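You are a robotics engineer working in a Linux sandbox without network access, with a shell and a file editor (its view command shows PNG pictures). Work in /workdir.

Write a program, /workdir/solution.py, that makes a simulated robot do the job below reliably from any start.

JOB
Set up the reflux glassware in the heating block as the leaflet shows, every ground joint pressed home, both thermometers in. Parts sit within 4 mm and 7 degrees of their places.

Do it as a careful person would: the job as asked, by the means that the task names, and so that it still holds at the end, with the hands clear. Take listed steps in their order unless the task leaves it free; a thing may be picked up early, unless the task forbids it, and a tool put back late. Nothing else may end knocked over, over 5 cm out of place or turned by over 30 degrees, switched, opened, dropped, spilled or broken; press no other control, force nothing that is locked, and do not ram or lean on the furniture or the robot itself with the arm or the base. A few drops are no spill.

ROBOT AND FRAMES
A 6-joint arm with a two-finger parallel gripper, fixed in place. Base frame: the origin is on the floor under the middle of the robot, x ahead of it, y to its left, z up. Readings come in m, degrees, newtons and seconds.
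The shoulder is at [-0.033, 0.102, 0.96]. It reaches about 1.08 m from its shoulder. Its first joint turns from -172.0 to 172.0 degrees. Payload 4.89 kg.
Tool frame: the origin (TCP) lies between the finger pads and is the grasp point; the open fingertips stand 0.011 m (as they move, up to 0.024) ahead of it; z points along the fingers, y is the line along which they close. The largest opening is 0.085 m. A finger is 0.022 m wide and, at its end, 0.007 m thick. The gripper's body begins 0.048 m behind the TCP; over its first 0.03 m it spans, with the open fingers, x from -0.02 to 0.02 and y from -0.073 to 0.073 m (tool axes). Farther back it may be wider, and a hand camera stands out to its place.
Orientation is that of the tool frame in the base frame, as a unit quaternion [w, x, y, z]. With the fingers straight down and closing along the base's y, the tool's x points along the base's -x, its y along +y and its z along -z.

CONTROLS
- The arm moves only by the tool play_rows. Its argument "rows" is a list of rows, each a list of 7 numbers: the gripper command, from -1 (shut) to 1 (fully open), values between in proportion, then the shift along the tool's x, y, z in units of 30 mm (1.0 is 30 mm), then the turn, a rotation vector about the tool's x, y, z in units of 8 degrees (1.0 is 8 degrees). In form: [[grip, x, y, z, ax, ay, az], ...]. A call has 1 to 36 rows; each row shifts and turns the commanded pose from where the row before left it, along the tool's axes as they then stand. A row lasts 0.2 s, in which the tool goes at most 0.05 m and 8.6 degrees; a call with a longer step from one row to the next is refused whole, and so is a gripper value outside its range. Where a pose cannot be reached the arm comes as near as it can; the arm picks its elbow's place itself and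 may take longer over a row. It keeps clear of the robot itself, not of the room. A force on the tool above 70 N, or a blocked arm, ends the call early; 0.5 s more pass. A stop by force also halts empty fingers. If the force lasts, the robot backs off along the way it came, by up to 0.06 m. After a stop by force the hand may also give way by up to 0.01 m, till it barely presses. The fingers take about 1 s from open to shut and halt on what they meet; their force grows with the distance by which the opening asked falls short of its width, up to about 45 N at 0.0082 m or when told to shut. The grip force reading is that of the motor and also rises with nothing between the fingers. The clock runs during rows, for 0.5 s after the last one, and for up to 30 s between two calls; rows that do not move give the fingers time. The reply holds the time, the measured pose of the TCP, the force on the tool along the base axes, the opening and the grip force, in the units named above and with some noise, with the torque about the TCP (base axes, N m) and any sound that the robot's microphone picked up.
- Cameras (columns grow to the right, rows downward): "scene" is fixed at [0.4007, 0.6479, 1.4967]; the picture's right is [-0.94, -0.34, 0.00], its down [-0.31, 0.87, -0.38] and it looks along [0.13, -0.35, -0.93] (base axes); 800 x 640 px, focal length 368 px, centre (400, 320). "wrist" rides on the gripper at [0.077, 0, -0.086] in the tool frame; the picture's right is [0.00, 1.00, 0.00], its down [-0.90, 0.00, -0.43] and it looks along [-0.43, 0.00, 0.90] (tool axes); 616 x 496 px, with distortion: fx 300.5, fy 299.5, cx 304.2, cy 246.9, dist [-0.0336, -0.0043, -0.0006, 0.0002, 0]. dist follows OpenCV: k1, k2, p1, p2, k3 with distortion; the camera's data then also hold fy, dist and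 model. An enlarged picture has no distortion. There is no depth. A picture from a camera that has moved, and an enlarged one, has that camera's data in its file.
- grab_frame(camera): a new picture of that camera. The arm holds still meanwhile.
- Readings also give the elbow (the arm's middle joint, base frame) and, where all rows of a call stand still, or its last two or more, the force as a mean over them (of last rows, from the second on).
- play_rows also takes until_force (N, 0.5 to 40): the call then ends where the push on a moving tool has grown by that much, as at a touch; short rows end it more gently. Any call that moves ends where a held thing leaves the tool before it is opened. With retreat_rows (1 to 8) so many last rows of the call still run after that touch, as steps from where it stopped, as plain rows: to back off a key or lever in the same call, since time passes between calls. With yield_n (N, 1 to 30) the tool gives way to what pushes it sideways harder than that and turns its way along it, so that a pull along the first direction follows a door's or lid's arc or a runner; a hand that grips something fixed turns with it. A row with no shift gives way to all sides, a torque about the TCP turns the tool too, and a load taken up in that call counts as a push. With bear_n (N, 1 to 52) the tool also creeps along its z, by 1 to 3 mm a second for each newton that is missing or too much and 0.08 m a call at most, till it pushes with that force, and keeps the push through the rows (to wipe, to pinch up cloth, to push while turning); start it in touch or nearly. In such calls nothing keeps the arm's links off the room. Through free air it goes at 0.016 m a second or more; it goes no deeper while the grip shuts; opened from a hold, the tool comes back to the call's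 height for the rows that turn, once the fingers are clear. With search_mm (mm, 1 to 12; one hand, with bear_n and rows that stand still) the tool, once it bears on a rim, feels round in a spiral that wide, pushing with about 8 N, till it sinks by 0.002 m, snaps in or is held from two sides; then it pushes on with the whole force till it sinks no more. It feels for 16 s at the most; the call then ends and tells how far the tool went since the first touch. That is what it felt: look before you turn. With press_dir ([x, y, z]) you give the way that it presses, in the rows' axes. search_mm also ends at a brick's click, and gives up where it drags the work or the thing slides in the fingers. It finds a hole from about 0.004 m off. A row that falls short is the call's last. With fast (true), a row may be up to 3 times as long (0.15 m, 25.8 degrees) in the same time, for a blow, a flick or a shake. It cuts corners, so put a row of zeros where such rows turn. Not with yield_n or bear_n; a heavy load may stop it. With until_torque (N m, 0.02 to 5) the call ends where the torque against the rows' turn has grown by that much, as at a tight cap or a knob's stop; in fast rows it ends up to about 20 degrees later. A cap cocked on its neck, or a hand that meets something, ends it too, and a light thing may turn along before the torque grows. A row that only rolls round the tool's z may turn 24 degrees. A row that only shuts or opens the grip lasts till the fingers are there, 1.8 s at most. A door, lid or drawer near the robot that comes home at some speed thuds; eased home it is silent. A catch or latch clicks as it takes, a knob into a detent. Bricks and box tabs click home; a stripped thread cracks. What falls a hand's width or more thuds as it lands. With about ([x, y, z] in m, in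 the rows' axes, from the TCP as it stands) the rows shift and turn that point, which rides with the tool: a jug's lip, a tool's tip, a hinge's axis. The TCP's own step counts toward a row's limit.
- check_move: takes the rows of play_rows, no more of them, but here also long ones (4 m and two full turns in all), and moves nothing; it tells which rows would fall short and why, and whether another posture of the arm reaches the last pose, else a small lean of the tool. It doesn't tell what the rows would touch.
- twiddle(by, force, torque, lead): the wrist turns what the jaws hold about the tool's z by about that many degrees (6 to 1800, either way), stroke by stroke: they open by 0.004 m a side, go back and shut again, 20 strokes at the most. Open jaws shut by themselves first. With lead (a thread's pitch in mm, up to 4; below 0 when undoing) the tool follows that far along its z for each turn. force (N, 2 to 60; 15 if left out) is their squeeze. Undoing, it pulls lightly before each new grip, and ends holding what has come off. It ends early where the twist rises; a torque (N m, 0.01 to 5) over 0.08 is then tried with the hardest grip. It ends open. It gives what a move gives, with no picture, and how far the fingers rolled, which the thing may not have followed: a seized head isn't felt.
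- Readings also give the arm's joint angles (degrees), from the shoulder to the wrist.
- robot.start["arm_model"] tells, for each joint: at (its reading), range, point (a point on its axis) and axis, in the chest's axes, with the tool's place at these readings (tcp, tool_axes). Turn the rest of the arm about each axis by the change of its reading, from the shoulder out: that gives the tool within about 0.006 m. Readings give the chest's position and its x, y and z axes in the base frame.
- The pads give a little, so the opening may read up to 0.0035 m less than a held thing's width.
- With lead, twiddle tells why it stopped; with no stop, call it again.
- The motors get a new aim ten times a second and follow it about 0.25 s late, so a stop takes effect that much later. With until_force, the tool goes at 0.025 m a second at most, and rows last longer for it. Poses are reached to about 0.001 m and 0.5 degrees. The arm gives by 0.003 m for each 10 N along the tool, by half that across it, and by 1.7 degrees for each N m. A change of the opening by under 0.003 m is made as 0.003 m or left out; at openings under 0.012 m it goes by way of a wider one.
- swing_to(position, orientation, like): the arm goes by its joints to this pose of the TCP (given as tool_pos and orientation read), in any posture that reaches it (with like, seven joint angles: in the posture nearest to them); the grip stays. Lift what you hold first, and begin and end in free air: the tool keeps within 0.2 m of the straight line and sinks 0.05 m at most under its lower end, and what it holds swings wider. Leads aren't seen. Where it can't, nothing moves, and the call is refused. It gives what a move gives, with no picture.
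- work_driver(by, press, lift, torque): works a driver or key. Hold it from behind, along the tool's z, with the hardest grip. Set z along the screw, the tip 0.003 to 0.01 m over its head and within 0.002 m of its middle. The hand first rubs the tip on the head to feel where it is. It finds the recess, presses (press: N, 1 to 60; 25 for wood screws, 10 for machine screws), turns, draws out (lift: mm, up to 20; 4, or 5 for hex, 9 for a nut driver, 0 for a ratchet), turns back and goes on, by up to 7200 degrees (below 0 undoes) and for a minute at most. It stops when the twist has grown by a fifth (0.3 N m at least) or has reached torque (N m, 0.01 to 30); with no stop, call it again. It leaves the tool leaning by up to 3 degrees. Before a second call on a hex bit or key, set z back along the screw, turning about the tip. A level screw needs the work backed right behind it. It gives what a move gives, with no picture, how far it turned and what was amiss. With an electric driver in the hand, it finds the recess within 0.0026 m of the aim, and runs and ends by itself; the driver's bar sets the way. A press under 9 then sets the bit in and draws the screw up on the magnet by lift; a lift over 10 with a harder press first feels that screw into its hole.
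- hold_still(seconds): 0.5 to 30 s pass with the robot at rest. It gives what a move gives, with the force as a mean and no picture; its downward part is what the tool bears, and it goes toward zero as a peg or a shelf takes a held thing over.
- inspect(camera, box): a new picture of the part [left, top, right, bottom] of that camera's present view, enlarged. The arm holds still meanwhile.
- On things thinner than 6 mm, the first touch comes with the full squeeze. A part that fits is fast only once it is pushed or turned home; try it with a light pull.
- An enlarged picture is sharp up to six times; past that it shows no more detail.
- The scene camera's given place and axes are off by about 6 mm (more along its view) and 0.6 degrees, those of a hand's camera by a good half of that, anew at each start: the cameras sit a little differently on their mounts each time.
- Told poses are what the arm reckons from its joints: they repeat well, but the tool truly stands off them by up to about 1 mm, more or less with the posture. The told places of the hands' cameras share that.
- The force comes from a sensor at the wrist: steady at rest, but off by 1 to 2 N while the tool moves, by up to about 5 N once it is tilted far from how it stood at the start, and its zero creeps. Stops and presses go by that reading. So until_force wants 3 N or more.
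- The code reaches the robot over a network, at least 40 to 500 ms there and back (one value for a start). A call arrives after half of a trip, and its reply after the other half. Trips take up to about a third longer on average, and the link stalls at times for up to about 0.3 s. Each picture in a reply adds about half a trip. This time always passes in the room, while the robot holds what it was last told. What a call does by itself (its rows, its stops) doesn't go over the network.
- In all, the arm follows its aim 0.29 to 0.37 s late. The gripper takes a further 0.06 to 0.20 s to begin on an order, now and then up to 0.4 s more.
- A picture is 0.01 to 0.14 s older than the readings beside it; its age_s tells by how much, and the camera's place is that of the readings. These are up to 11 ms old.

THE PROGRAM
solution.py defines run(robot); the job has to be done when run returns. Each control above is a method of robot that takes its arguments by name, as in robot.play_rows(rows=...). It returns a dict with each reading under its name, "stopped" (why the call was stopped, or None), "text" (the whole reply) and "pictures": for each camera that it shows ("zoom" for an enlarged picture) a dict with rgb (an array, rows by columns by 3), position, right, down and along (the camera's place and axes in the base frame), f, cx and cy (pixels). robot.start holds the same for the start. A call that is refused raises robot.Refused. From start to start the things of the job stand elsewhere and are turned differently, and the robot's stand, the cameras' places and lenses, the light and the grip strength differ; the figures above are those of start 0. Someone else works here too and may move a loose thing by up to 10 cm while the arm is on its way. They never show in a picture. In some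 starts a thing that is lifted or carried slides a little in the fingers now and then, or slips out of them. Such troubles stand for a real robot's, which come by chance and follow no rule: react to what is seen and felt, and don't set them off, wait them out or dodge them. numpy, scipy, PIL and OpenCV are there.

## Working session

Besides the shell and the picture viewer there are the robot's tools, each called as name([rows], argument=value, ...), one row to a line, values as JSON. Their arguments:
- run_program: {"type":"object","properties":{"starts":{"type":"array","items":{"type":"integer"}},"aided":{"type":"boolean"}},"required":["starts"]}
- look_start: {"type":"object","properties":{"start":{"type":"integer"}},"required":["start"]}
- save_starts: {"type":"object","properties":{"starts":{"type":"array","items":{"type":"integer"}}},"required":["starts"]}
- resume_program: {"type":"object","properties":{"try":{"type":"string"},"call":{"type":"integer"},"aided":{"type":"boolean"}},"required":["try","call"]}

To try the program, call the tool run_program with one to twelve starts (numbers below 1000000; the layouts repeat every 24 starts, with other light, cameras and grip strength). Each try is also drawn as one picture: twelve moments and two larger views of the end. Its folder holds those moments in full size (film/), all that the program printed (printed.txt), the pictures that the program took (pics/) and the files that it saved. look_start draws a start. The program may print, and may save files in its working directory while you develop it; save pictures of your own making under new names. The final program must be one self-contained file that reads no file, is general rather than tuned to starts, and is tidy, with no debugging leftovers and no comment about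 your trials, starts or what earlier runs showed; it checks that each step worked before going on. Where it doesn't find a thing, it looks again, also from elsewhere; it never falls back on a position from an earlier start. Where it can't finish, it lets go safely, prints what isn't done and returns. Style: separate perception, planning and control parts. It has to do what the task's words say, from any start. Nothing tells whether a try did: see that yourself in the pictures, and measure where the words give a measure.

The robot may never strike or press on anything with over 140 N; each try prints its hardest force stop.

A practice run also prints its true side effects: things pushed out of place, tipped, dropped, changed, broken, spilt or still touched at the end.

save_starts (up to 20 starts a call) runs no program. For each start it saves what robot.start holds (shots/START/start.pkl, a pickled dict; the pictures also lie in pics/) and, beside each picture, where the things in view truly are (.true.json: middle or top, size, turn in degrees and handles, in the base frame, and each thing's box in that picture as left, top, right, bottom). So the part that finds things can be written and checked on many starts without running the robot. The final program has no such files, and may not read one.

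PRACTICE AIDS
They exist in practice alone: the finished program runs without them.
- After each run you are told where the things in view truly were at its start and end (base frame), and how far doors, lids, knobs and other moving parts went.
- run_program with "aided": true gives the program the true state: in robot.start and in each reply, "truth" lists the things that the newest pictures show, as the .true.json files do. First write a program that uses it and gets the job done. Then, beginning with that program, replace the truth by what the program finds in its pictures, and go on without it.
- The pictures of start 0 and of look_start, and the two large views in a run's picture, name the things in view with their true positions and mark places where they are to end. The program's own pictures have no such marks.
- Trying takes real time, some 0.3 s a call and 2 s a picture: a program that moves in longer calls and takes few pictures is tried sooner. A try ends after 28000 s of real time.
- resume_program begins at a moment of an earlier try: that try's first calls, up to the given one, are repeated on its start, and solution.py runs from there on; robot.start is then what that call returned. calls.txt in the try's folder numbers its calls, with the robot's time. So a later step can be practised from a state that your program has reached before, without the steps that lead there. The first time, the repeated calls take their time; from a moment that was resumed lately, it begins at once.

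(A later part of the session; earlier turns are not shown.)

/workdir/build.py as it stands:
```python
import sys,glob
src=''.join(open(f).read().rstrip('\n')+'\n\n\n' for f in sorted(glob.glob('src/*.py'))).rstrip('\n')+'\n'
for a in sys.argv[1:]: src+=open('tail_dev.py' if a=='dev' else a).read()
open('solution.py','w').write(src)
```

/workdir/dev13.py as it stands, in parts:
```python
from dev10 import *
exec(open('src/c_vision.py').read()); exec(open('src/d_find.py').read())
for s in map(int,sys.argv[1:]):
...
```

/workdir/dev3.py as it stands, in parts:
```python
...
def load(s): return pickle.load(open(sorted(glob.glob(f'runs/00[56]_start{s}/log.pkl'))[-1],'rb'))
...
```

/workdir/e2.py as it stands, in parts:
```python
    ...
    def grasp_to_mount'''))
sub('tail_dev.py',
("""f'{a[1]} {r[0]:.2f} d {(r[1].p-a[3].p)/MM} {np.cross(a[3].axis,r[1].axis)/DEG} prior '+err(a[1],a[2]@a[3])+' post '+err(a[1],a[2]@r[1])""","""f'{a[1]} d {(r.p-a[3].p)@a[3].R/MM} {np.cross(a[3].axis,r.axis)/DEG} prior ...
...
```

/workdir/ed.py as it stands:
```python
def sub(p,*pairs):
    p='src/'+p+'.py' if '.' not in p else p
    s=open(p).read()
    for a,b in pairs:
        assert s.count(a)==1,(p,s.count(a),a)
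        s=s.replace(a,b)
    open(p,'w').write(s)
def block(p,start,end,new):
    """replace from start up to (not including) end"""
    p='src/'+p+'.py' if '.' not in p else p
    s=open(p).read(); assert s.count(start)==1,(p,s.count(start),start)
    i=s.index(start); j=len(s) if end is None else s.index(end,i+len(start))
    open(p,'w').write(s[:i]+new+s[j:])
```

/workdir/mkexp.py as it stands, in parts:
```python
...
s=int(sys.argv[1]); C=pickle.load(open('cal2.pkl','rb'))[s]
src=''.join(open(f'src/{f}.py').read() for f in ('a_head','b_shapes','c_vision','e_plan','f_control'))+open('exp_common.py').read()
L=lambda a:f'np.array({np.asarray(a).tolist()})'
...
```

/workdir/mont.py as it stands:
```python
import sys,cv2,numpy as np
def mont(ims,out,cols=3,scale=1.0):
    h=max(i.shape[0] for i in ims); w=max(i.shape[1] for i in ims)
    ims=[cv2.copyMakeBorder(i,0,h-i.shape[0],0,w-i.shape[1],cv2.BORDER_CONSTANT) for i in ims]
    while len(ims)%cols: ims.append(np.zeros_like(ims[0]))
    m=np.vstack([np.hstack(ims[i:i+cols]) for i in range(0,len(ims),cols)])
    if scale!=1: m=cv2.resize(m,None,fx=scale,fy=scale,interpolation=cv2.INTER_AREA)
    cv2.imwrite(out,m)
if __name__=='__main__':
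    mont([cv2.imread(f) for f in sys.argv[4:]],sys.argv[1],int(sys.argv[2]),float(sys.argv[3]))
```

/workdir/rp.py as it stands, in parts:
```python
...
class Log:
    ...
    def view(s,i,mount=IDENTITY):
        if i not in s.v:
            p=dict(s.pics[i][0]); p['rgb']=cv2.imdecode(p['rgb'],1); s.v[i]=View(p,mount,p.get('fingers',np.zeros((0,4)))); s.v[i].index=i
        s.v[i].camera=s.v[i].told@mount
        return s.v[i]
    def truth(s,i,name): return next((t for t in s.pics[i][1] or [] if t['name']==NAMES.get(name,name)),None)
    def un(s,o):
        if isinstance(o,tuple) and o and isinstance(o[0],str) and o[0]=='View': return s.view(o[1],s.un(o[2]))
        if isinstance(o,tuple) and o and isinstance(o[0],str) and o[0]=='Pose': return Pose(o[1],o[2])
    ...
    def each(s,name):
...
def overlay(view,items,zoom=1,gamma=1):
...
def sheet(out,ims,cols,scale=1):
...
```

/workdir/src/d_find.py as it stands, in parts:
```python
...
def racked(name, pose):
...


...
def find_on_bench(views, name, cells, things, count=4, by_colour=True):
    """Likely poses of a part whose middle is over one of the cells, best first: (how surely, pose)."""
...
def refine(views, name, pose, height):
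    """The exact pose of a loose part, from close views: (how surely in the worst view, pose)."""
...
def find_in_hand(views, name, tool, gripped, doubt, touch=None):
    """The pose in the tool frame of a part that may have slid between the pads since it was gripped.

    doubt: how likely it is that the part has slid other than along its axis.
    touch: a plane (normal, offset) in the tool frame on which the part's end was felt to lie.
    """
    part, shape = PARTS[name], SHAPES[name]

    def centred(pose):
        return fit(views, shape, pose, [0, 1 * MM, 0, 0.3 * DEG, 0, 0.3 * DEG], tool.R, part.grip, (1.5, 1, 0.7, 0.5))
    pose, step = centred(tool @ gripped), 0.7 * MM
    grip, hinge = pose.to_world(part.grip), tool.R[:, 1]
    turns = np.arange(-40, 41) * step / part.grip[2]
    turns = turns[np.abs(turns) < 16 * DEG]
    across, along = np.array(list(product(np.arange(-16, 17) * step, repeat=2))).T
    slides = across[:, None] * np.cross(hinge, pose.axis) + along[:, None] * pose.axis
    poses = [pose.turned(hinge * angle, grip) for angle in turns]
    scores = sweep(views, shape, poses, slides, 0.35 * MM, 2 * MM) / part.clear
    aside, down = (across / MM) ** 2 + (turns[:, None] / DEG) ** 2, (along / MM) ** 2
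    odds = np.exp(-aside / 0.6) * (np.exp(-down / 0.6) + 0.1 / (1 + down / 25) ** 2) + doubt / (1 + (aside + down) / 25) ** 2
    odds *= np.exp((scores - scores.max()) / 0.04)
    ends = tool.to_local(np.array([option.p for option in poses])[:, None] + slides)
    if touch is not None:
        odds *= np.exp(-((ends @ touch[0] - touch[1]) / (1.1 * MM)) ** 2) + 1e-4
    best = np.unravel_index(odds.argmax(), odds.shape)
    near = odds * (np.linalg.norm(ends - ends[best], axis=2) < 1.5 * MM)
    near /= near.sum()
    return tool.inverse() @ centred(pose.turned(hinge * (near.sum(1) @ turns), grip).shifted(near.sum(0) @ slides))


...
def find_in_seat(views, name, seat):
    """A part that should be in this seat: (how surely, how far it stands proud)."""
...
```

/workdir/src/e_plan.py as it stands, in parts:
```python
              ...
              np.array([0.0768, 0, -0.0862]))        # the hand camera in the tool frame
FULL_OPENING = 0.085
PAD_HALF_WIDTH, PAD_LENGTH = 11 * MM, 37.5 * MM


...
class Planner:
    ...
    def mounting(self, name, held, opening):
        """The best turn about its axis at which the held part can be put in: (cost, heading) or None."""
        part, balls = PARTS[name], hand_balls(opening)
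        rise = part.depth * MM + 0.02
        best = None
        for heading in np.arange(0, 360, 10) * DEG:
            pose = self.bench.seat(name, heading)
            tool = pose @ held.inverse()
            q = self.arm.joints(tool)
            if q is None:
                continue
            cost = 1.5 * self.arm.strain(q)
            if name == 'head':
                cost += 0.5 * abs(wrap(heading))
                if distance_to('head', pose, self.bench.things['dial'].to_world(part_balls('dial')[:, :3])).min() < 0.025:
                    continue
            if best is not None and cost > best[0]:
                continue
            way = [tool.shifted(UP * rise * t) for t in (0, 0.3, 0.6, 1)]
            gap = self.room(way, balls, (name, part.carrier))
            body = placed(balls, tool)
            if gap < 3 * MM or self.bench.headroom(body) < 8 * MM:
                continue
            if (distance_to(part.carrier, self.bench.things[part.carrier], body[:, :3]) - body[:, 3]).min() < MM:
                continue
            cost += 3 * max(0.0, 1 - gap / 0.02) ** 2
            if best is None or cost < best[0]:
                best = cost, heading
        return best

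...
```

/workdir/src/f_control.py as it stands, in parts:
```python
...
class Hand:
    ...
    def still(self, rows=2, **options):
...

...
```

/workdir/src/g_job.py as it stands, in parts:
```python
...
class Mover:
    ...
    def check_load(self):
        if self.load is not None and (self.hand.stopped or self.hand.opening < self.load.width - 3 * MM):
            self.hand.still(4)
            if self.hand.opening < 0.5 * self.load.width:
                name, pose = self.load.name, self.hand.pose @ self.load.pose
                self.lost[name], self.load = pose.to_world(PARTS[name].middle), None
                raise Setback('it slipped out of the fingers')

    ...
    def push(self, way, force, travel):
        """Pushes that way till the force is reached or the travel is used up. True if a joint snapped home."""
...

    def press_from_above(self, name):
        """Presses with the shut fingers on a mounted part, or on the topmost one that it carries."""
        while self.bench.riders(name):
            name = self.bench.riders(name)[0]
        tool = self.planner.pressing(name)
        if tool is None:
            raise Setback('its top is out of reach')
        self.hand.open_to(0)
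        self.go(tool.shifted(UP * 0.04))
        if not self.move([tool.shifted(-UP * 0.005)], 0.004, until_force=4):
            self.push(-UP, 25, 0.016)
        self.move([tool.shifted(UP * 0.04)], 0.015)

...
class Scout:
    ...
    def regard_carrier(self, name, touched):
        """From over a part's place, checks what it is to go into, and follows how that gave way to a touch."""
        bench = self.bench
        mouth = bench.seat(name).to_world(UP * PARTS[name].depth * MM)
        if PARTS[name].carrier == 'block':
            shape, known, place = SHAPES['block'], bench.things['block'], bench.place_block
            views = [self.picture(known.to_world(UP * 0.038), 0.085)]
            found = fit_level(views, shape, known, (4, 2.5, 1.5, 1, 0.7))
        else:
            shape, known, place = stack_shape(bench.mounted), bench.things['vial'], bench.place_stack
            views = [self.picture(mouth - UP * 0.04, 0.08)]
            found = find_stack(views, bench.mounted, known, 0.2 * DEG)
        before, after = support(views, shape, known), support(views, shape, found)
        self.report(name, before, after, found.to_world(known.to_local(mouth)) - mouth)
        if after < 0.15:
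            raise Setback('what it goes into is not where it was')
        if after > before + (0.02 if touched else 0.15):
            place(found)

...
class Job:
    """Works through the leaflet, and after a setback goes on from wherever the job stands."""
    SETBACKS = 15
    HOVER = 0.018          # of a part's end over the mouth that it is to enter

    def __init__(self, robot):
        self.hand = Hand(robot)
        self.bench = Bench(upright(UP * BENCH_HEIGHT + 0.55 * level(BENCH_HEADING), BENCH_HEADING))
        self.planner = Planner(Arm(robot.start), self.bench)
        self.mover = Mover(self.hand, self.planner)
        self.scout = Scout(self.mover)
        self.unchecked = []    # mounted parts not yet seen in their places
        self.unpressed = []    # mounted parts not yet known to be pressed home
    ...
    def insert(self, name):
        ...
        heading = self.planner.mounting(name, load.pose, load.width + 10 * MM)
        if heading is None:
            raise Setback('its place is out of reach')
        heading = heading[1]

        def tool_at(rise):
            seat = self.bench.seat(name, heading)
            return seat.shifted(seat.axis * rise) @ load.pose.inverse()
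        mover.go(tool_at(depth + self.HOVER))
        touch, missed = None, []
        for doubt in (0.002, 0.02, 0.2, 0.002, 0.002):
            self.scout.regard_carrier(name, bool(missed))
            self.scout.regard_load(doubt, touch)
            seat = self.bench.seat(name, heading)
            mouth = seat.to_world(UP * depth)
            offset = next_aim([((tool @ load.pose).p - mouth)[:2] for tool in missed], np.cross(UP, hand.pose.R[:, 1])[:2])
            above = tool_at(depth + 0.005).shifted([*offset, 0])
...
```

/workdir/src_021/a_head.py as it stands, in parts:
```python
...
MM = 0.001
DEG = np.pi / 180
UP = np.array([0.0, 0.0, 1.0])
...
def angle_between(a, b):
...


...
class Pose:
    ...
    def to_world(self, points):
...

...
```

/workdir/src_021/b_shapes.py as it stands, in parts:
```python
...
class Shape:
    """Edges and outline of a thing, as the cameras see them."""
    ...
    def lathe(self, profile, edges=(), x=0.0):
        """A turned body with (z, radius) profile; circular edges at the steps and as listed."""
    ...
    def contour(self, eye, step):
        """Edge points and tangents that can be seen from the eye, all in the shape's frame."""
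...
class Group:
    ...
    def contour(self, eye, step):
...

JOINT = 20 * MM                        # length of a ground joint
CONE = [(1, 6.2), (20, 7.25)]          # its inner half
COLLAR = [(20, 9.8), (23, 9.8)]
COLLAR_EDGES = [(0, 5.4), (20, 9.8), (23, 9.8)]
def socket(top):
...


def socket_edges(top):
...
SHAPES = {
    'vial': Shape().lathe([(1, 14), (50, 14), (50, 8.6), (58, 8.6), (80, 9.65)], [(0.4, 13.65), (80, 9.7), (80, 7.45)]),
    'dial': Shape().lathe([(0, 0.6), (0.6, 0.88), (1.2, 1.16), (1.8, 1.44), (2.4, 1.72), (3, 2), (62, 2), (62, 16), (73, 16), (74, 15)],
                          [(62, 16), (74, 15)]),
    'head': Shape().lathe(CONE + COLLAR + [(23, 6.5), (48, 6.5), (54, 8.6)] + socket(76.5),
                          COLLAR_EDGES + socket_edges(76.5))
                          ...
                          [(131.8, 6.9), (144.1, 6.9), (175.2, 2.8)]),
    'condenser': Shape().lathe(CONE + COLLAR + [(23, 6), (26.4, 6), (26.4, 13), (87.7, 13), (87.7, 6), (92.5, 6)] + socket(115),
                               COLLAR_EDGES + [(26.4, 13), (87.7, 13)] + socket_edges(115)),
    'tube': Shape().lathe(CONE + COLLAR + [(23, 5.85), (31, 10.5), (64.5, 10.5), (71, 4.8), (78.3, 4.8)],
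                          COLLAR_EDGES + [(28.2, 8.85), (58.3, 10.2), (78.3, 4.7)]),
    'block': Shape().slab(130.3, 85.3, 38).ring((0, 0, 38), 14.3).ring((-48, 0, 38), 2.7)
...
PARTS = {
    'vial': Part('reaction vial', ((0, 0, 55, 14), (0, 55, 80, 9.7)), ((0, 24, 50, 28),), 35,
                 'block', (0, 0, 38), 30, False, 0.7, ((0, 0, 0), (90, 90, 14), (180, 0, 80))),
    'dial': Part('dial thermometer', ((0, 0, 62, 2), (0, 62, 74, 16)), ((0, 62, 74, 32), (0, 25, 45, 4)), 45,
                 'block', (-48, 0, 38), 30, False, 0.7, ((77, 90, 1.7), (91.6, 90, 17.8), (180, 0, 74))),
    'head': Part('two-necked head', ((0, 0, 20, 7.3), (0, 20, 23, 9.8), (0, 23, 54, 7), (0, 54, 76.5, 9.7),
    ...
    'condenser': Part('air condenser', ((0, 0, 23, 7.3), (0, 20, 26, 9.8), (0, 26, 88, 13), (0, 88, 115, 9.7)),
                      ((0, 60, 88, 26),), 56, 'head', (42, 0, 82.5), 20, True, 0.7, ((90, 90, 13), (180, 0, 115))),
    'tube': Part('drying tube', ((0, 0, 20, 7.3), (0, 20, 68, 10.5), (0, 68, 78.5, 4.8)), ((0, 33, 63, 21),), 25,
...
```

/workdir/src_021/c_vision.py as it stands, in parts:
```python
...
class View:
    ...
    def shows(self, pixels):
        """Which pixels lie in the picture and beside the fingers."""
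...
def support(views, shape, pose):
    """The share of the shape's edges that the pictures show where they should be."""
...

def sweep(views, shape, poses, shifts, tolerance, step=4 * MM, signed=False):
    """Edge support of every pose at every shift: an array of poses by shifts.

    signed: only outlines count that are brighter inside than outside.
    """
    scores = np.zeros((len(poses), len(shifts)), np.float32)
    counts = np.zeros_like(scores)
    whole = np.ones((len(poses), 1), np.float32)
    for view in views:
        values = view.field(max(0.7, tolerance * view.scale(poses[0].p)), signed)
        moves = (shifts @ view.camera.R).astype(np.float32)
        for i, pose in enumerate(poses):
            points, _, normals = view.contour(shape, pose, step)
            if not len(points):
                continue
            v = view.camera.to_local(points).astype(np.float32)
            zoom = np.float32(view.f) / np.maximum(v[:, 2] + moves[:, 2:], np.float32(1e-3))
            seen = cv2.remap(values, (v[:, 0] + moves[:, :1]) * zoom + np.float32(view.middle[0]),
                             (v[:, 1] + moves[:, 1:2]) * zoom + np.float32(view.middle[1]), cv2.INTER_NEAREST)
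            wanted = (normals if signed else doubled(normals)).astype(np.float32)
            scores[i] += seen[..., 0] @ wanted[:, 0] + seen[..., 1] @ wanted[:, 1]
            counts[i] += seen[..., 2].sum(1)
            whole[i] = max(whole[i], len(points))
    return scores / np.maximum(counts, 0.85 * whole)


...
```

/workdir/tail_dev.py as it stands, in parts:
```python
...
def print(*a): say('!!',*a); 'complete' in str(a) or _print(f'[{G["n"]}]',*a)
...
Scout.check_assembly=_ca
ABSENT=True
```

View /workdir/v/a.png

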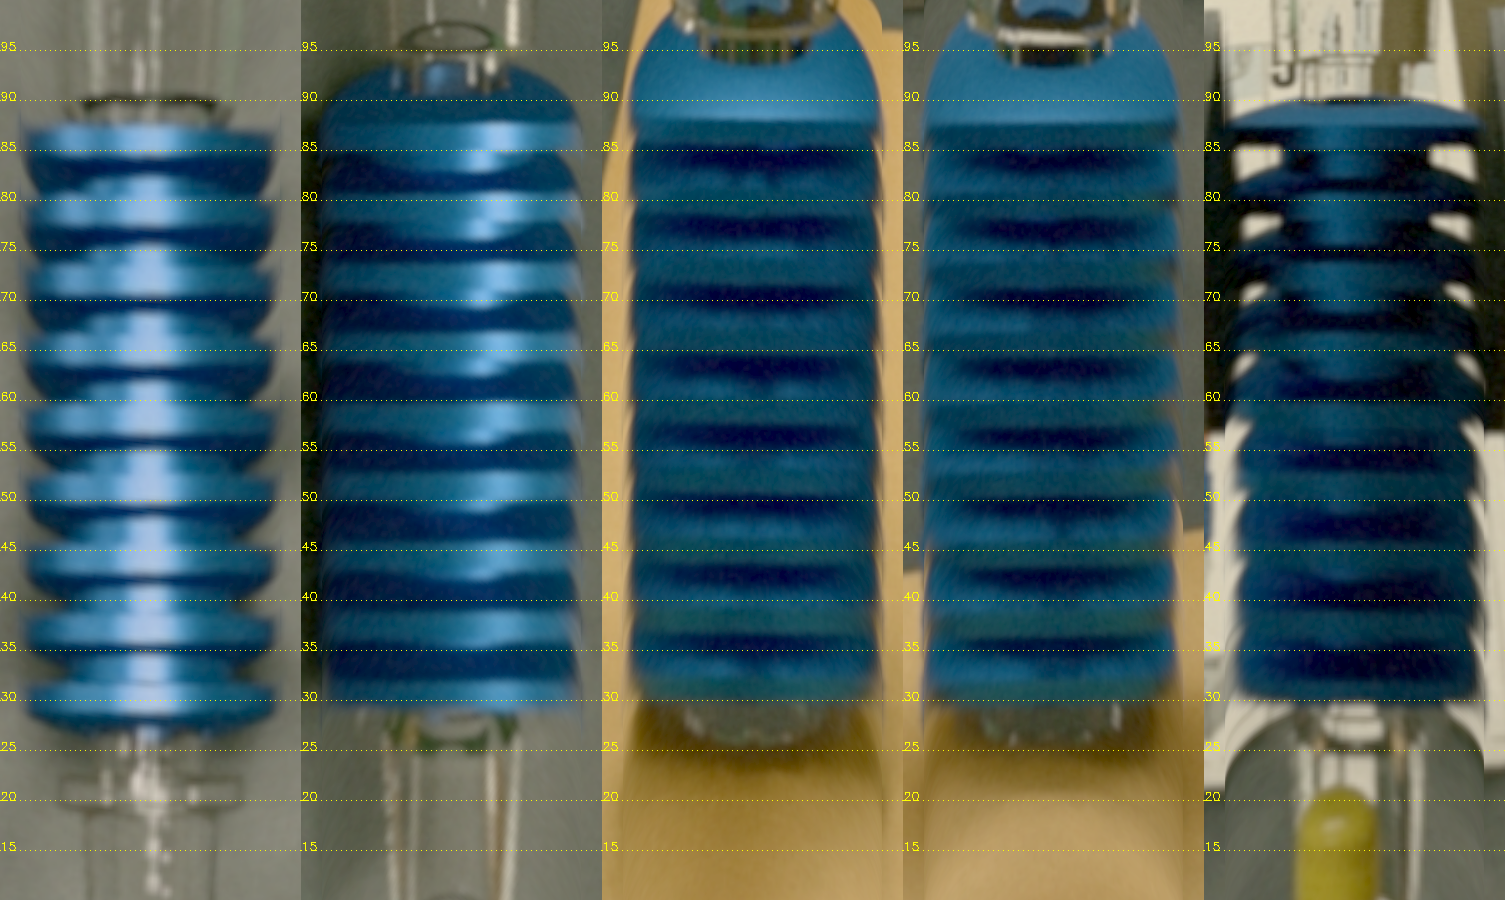

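View /workdir/v/b.png

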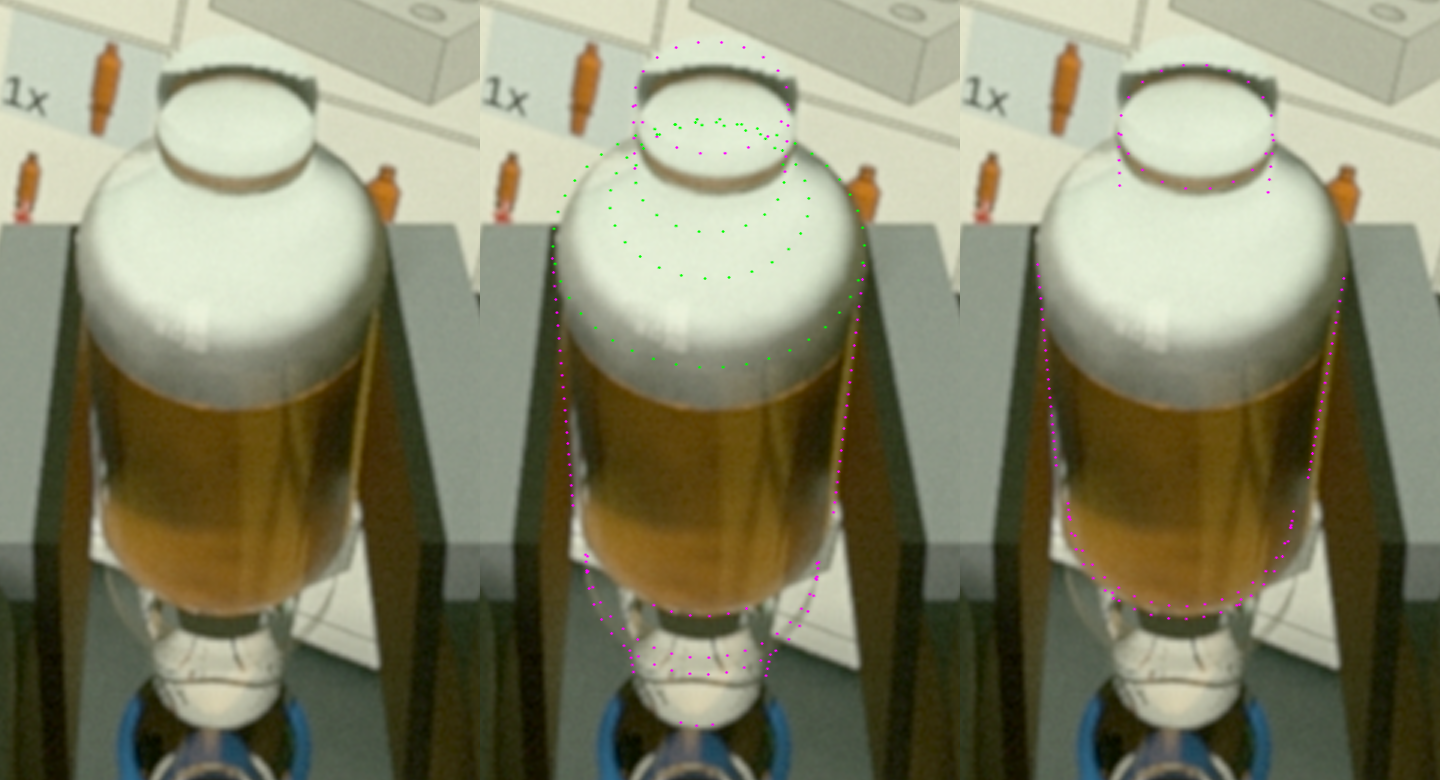

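```bash
cd /workdir && cat > e4.py <<'E'
from ed import *
sub('b_shapes',
("[(23, 6), (26.4, 6), (26.4, 13), (87.7, 13)","[(23, 6), (28.4, 6), (28.4, 13), (87.7, 13)"),
("COLLAR_EDGES + [(26.4, 13), (87.7, 13)] + socket_edges(115)","COLLAR_EDGES + [(z, 13) for z in range(28, 90, 7)] + [(87.7, 13)] + socket_edges(115)".replace("(z, 13) for z in range(28, 90, 7)","(28.4 + 7 * fin, 13) for fin in range(9)")),
("(31, 10.5), (64.5, 10.5), (71, 4.8)","(31, 10.4), (64.5, 10.4), (71, 4.8)"),
("(58.3, 10.2), (78.3, 4.7)]","(58.3, 10.3), (75, 4.6), (78.3, 4.7)]"),
("JOINT = 20 * MM                        # length of a ground joint\nCONE = [(1, 6.2), (20, 7.25)]          # its inner half","CONE = [(1, 6.2), (20, 7.25)]          # the inner half of a ground joint"))
sub('d_find',
("product(np.arange(-16, 17) * step, repeat=2))).T","product(np.arange(-16, 17) * step, np.arange(-42, 15) * step))).T"),
("0.1 / (1 + down / 25) ** 2)","0.1 / (1 + down / 25))"),
("touch: a plane (normal, offset) in the tool frame on which the part's end was felt to lie.","touch: the plane (normal, offset) of a mouth in the tool frame, when the part met its rim or its bottom."),
("""        odds *= np.exp(-((ends @ touch[0] - touch[1]) / (1.1 * MM)) ** 2) + 1e-4
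""","""        sunk = (touch[1] - ends @ touch[0]) / MM
        odds *= np.exp(-(sunk / 1.1) ** 2) + 0.1 * np.exp(-((sunk - part.depth) / 2) ** 2) + 1e-4
"""))
sub('e_plan',("rise = part.depth * MM + 0.02\n","rise = part.depth * MM + HOVER\n"),
("FULL_OPENING = 0.085\n","FULL_OPENING = 0.085\nHOVER = 0.024                                        # of a part's end over the mouth that it is to enter\n"))
sub('g_job',("    HOVER = 0.018          # of a part's end over the mouth that it is to enter\n",""),("self.HOVER","HOVER"),
("""            self.hand.still(4)
            if self.hand.opening < 0.5 * self.load.width:""","""            self.hand.still(5)
            if self.hand.opening < 1.5 * MM:"""),
("""            self.push(-UP, 25, 0.016)
""","""            if not self.push(-UP, 25, 0.016) and PARTS[name].ground:
                self.push(-UP, 35, 0.02)
"""),
("""        if after > before + (0.02 if touched else 0.15):""","""        if shape is SHAPES['block'] or after > before + (0.02 if touched else 0.15):"""))
sub('tail_dev.py',("ABSENT=True","ABSENT=False"))
E
python e4.py; cat > t5.py <<'E'
from rp import *
import collections
R=collections.defaultdict(list)
for d in sorted(sum([glob.glob(f'runs/{p}*') for p in sys.argv[1:]],[])):
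    L=Log(d)
    for a,k,r in L.each('find_in_hand'):
        if a[-1] is not None: continue
        views,name,tool,held=a[:4]
        if name not in ('tube','condenser') and 'all' not in sys.argv: continue
        n=find_in_hand(views,name,tool,held,0.002)
        t=L.truth(views[0].index,name); off=L.pics[views[0].index][2]; p=tool@held; lat=np.cross(tool.R[:,1],p.axis)
        es=[np.array([lat,p.axis])@((tool@q).to_world(PARTS[name].middle)-np.array(t['centre'])-off)/MM for q in (held,n)]
        R['hand',name].append(support(views,SHAPES[name],tool@n))
        if max(np.abs(es[0]).max(),np.abs(es[1]).max())>1.5 or angle_between(n.axis,held.axis)>DEG: print(d[5:],name,'prior',es[0],'post',es[1],'turn %.1f'%(angle_between(n.axis,held.axis)/DEG))
    for a,k,r in L.each('refine'):
        if a[1] in('tube','condenser') and r[0]>0.5:
            s,p=refine(*a); R['refine',a[1],racked(a[1],p)].append(s); R['moved',a[1]].append(np.linalg.norm(p.p-r[1].p)/MM)
    for a,k,r in L.each('find_in_seat'):
        if a[1] in('tube','condenser'): s,p=find_in_seat(*a); R['seat',a[1],r[0]>0.4].append(s)
    for a,k,r in L.each('find_on_bench'):
        if a[1]=='condenser': print('on bench',np.round([s for s,_ in r],2),np.round([s for s,_ in find_on_bench(*a,**k)],2))
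for k in sorted(R): v=np.sort(R[k]); print(k,len(v),np.round(v if len(v)<9 else np.r_[v[:3],np.median(v),v[-3:]],2))
E
python t5.py 021 022 023 all
```

```text
021_start2 stem prior [0.87 2.44] post [0.87 2.45] turn 0.1
021_start2 condenser prior [-0.76  3.03] post [-0.99  2.64] turn 0.3
021_start5 tube prior [-0.58  0.37] post [-3.83  0.16] turn 6.3
022_start10 adapter prior [-1.06  0.34] post [-1.53  0.5 ] turn 0.4
022_start10 stem prior [-0.48  1.52] post [-0.61  1.41] turn 0.1
022_start10 condenser prior [-0.76  2.03] post [-0.67  1.44] turn 0.5
022_start10 tube prior [-0.28  2.12] post [0.67 0.07] turn 0.7
022_start10 tube prior [-1.53  2.57] post [-1.16  1.22] turn 0.4
022_start10 tube prior [1.48 3.4 ] post [ 1.3  -0.16] turn 0.2
022_start11 stem prior [-0.1 -1.6] post [ 0.23 -1.59] turn 0.4
022_start8 tube prior [-0.04  0.89] post [0.42 0.9 ] turn 1.1
022_start9 head prior [-0.49  0.99] post [-0.55  0.54] turn 1.0
023_start10 condenser prior [-0.79 18.65] post [-0.7  0.6] turn 0.1
023_start10 condenser prior [ 0.11 -1.15] post [0.16 2.73] turn 0.2
on bench [0.19 0.12 0.1 ] [0.14 0.04 0.03]
on bench [0.52 0.34 0.1 ] [0.64 0.53 0.32]
on bench [0.62 0.45 0.22] [0.72 0.58 0.3 ]
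on bench [0.38 0.32 0.28] [0.7  0.52 0.3 ]
on bench [0.54 0.36 0.28] [0.71 0.5  0.32]
on bench [0.56 0.33 0.24] [0.69 0.49 0.3 ]
on bench [0.39 0.32 0.28] [0.56 0.54 0.28]
on bench [0.35 0.29 0.22] [0.68 0.46 0.34]
on bench [0.47 0.26 0.24] [0.6  0.46 0.32]
on bench [0.61 0.39 0.3 ] [0.73 0.54 0.34]
023_start24 dial prior [ 1.95 -0.48] post [ 1.76 -1.14] turn 0.3
023_start24 head prior [ 0.23 -0.7 ] post [-0.1  -1.65] turn 0.7
023_start24 condenser prior [0.06 2.17] post [-0.02 -0.7 ] turn 0.1
023_start25 stem prior [ 0.47 -1.53] post [ 0.93 -1.57] turn 0.5
023_start5 adapter prior [ 1.41 -0.42] post [ 1.37 -1.7 ] turn 0.2
023_start5 stem prior [ 0.97 -1.45] post [ 0.92 -1.54] turn 0.2
('hand', 'adapter') 17 [0.47 0.5  0.51 0.64 0.77 0.78 0.81]
('hand', 'condenser') 18 [0.37 0.54 0.64 0.73 0.79 0.81 0.81]
('hand', 'dial') 17 [0.61 0.75 0.76 0.83 0.9  0.91 0.92]
('hand', 'head') 17 [0.3  0.4  0.45 0.52 0.57 0.6  0.62]
('hand', 'stem') 17 [0.62 0.7  0.71 0.77 0.85 0.85 0.86]
('hand', 'tube') 21 [0.22 0.35 0.36 0.44 0.53 0.54 0.56]
('hand', 'vial') 17 [0.63 0.73 0.73 0.78 0.81 0.81 0.82]
('moved', 'condenser') 18 [0.24 0.31 0.33 0.82 1.85 2.26 2.51]
('moved', 'tube') 23 [0.02 0.02 0.03 0.1  0.22 0.28 0.48]
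('refine', 'condenser', np.False_) 1 [0.76]
('refine', 'condenser', np.True_) 17 [0.76 0.85 0.85 0.97 1.06 1.07 1.11]
('refine', 'tube', False) 23 [0.52 0.79 0.83 0.97 1.17 1.24 1.27]
('seat', 'condenser', False) 6 [-0.03  0.03  0.03  0.03  0.11  0.12]
('seat', 'condenser', True) 23 [0.56 0.56 0.56 0.71 0.92 0.93 0.95]
('seat', 'tube', False) 6 [0.08 0.09 0.18 0.25 0.28 0.28]
('seat', 'tube', True) 22 [0.98 1.04 1.04 1.16 1.28 1.37 1.38]
```

```bash
cd /workdir && cat > t6.py <<'E'
from rp import *
Ls=[Log(d) for d in sorted(sum([glob.glob(f'runs/{p}*') for p in ('021','022','023')],[]))]
def model(lo,fins,z0=28.4):
    return Shape().lathe(CONE + COLLAR + [(23, 6), (lo, 6), (lo, 13), (87.7, 13), (87.7, 6), (92.5, 6)] + socket(115),
                               COLLAR_EDGES + ([(z0+7*k,13) for k in range(9)] if fins else [(lo, 13)])+[(87.7, 13)] + socket_edges(115))
for lab,m in (('old',model(26.4,0)),('28.4',model(28.4,0)),('29.4',model(29.4,0)),('fins29.4',model(29.4,1,29.4))):
    SHAPES['condenser']=m; E=[];T=[];S=[];H=[];B=[];Q=[]
    for L in Ls:
        for a,k,r in L.each('refine'):
            if a[1]=='condenser' and r[0]>0.5:
                s,p=refine(*a); t=L.truth(a[0][0].index,'condenser'); S.append(s)
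                if racked('condenser',p): E.append((p.to_world(PARTS['condenser'].middle)-t['centre']-L.pics[a[0][0].index][2])/MM); T.append(angle_between(p.axis,UP)/DEG)
                else: B.append(s)
        for a,k,r in L.each('find_in_hand'):
            if a[1]=='condenser' and a[-1] is None:
                n=find_in_hand(*a[:4],0.002); t=L.truth(a[0][0].index,'condenser'); H.append(((a[2]@n).to_world(PARTS['condenser'].middle)[2]-t['centre'][2]-L.pics[a[0][0].index][2][2])/MM)
        for a,k,r in L.each('find_in_seat'):
            if a[1]=='condenser' and r[0]>.4: Q.append(find_in_seat(*a))
    print(lab,'rms',np.sqrt((np.array(E)**2).mean(0)),'tilt %.2f %.2f'%(np.mean(T),np.max(T)),'score %.2f %.2f'%(min(S),np.median(S)),B,'hand',np.round(sorted(H),1)[[0,1,-3,-2,-1]],'seat',np.min(Q,0)*[1,1000],np.max(Q,0)*[1,1000])
for L in Ls:
    for a,k,r in L.each('refine'):
        if a[1]=='tube' and r[0]>0.5 and refine(*a)[0]<0.7: print(L.dir,r[0],r[1].p,L.truth(a[0][0].index,'tube')['centre'],r[1].axis)
E
python t6.py;  python t3.py 021_start5 2>&1 | tail -3
```

```text
021_start5 adapter   lean  38 noslide 0.80 axial 1.02@-1.4 best 1.02 t 0.0 l 0.0 a -1.4 | true l -1.0 a -0.6 tilt 0/0.1
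021_start5 tube      lean  70 noslide 0.86 axial 0.86@-0.7 best 1.14 t 6.7 l -2.1 a 0.0 | true l 0.6 a -0.4 tilt 2/1.6bash:  4063 Killed                     python t6.py
```

```bash
cd /workdir && cat > t6.py <<'E'
from rp import *
import collections
def model(lo,fins,z0=28.4):
    return Shape().lathe(CONE + COLLAR + [(23, 6), (lo, 6), (lo, 13), (87.7, 13), (87.7, 6), (92.5, 6)] + socket(115),
                               COLLAR_EDGES + ([(z0+7*k,13) for k in range(9)] if fins else [(lo, 13)])+[(87.7, 13)] + socket_edges(115))
M=(('old',model(26.4,0)),('28.4',model(28.4,0)),('29.4',model(29.4,0)),('fins29.4',model(29.4,1,29.4)))
D={lab:[[] for _ in range(6)] for lab,_ in M}
for d in sorted(sum([glob.glob(f'runs/{p}*') for p in ('021','022','023')],[])):
    L=Log(d)
    sel=lambda f:[L.un(c[1:]) for c in L.calls if c[0]==f and c[1][1]=='condenser']
    for lab,m in M:
        SHAPES['condenser']=m; E,T,S,H,B,Q=D[lab]
        for a,k,r in sel('refine'):
            if r[0]>0.5:
                s,p=refine(*a); t=L.truth(a[0][0].index,'condenser'); S.append(s)
                if racked('condenser',p): E.append((p.to_world(PARTS['condenser'].middle)-t['centre']-L.pics[a[0][0].index][2])/MM); T.append(angle_between(p.axis,UP)/DEG)
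                else: B.append(s)
        for a,k,r in sel('find_in_hand'):
            if a[-1] is None:
                n=find_in_hand(*a[:4],0.002); t=L.truth(a[0][0].index,'condenser'); H.append(((a[2]@n).to_world(PARTS['condenser'].middle)[2]-t['centre'][2]-L.pics[a[0][0].index][2][2])/MM)
        for a,k,r in sel('find_in_seat'):
            if r[0]>.4: Q.append(find_in_seat(*a))
for lab,(E,T,S,H,B,Q) in D.items():
    print(lab,'rms',np.sqrt((np.array(E)**2).mean(0)),'tilt %.2f %.2f'%(np.mean(T),np.max(T)),'score %.2f %.2f'%(min(S),np.median(S)),B,'hand',np.round(sorted(H),1)[[0,1,-3,-2,-1]],'seat',np.min(Q,0)*[1,1000],np.max(Q,0)*[1,1000])
L=Log('021_start5')
a,k,r=[c for c in L.each('find_in_hand') if c[0][1]=='tube'][0]
n=find_in_hand(*a[:4],0.002)
sheet('v/b.png',[overlay(a[0][j],it,2,0.7)[:,400:840] for j in (0,1) for it in ([('tube',a[2]@a[3])],[('tube',a[2]@n)])],4,0.9)
E
python t6.py
```

```text
old rms [0.51 0.41 0.44] tilt 0.28 0.58 score 0.63 0.96 [0.628186256055286] hand [-1.3 -0.7  0.8  1.   2.2] seat [ 0.52 -0.32] [0.84 1.02]
28.4 rms [0.5  0.45 0.46] tilt 0.29 0.62 score 0.64 0.98 [0.6415266843422067] hand [-1.3 -0.7  0.9  1.   1.3] seat [ 0.56 -0.2 ] [0.88 1.  ]
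29.4 rms [0.58 0.45 0.43] tilt 0.21 0.39 score 0.67 0.98 [0.6695839957819042] hand [-1.3 -1.1  0.5  0.9  1. ] seat [ 0.59 -0.27] [0.9  1.05]
fins29.4 rms [0.59 0.45 0.37] tilt 0.20 0.37 score 0.73 0.99 [0.7276164615379558] hand [-1.4 -1.2  1.1  1.7  2.3] seat [ 0.61 -0.41] [0.98 0.96]
```

View /workdir/v/b.png

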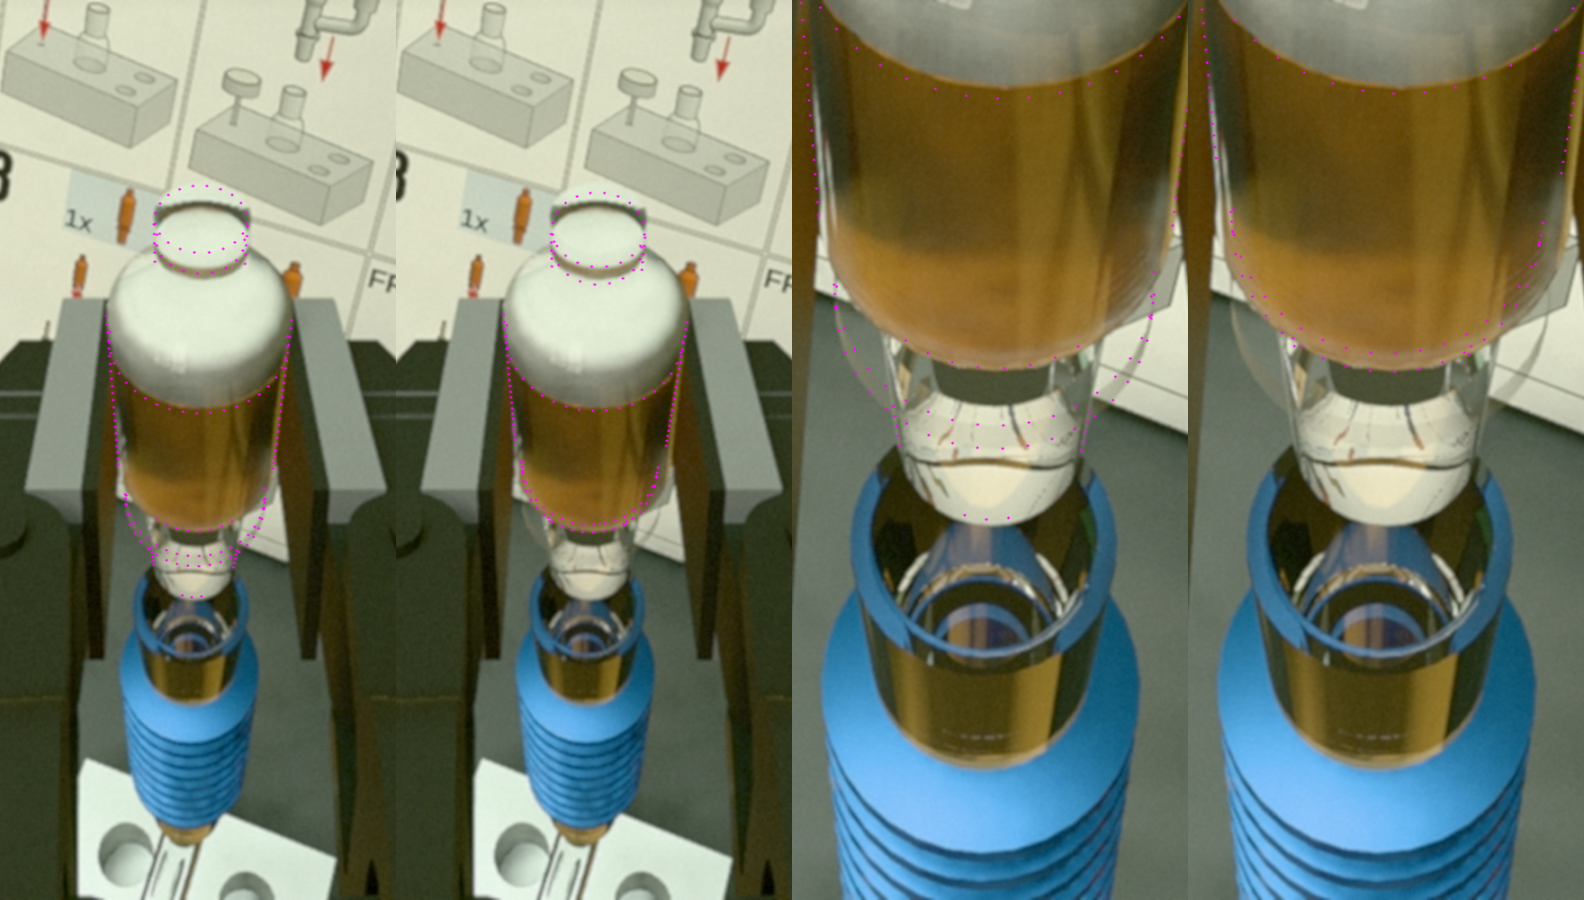

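```bash
cd /workdir && cat > e5.py <<'E'
from ed import *
sub('b_shapes',
("[(23, 6), (28.4, 6), (28.4, 13), (87.7, 13)","[(23, 6), (29.2, 6), (29.2, 13), (87.7, 13)"),
("[(28.4 + 7 * fin, 13) for fin in range(9)] + [(87.7, 13)]","[(29.2, 13), (87.7, 13)]"),
("'head', (42, 0, 82.5), 20, True, 0.7,","'head', (42, 0, 82.5), 20, True, 0.55,"))
sub('c_vision',("step=4 * MM, signed=False):","step=4 * MM, signed=False, fewest=0):"),
("""    signed: only outlines count that are brighter inside than outside.
""","""    signed: only outlines count that are brighter inside than outside.
    fewest: so many edge points count in any case, so that no pose gains by hiding faint ones.
"""),
("np.maximum(counts, 0.85 * whole)","np.maximum(counts, np.maximum(0.85 * whole, fewest))"))
sub('d_find',("    scores = sweep(views, shape, poses, slides, 0.35 * MM, 2 * MM) / part.clear\n",
"""    seen = sum(view.shows(view.contour(shape, pose, 2 * MM)[1]).sum() for view in views)
    scores = sweep(views, shape, poses, slides, 0.35 * MM, 2 * MM, fewest=seen) / part.clear
"""))
E
python e5.py; sed -i 's/^    for a,k,r in L.each(.refine.):/    continue\n&/' t5.py;  python t5.py 021 022 023 all | grep -v "^("
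```

```text
021_start2 stem prior [0.87 2.44] post [0.86 2.45] turn 0.1
021_start2 condenser prior [-0.76  3.03] post [-0.47  0.21] turn 0.3
022_start10 adapter prior [-1.06  0.34] post [-1.54  0.48] turn 0.4
022_start10 stem prior [-0.48  1.52] post [-0.61  1.41] turn 0.1
022_start10 condenser prior [-0.76  2.03] post [-0.51  0.81] turn 0.6
022_start10 tube prior [-0.28  2.12] post [0.67 0.07] turn 0.7
022_start10 tube prior [-1.53  2.57] post [-1.16  1.22] turn 0.4
022_start10 tube prior [1.48 3.4 ] post [ 1.31 -0.16] turn 0.2
022_start11 stem prior [-0.1 -1.6] post [ 0.2  -1.61] turn 0.4
022_start8 tube prior [-0.04  0.89] post [0.43 0.9 ] turn 1.1
022_start9 head prior [-0.49  0.99] post [-0.54  0.54] turn 1.0
023_start10 condenser prior [-0.79 18.65] post [-0.61  0.41] turn 0.4
023_start24 dial prior [ 1.95 -0.48] post [ 1.76 -1.14] turn 0.4
023_start24 head prior [ 0.23 -0.7 ] post [-0.1  -1.65] turn 0.7
023_start24 condenser prior [0.06 2.17] post [ 0.02 -1.1 ] turn 0.1
023_start25 stem prior [ 0.47 -1.53] post [ 0.7  -1.59] turn 0.3
023_start5 adapter prior [ 1.41 -0.42] post [ 1.43 -1.73] turn 0.2
023_start5 stem prior [ 0.97 -1.45] post [ 0.9  -1.56] turn 0.2
```

```bash
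cd /workdir && python build.py dev
```

```text
(no output)
```

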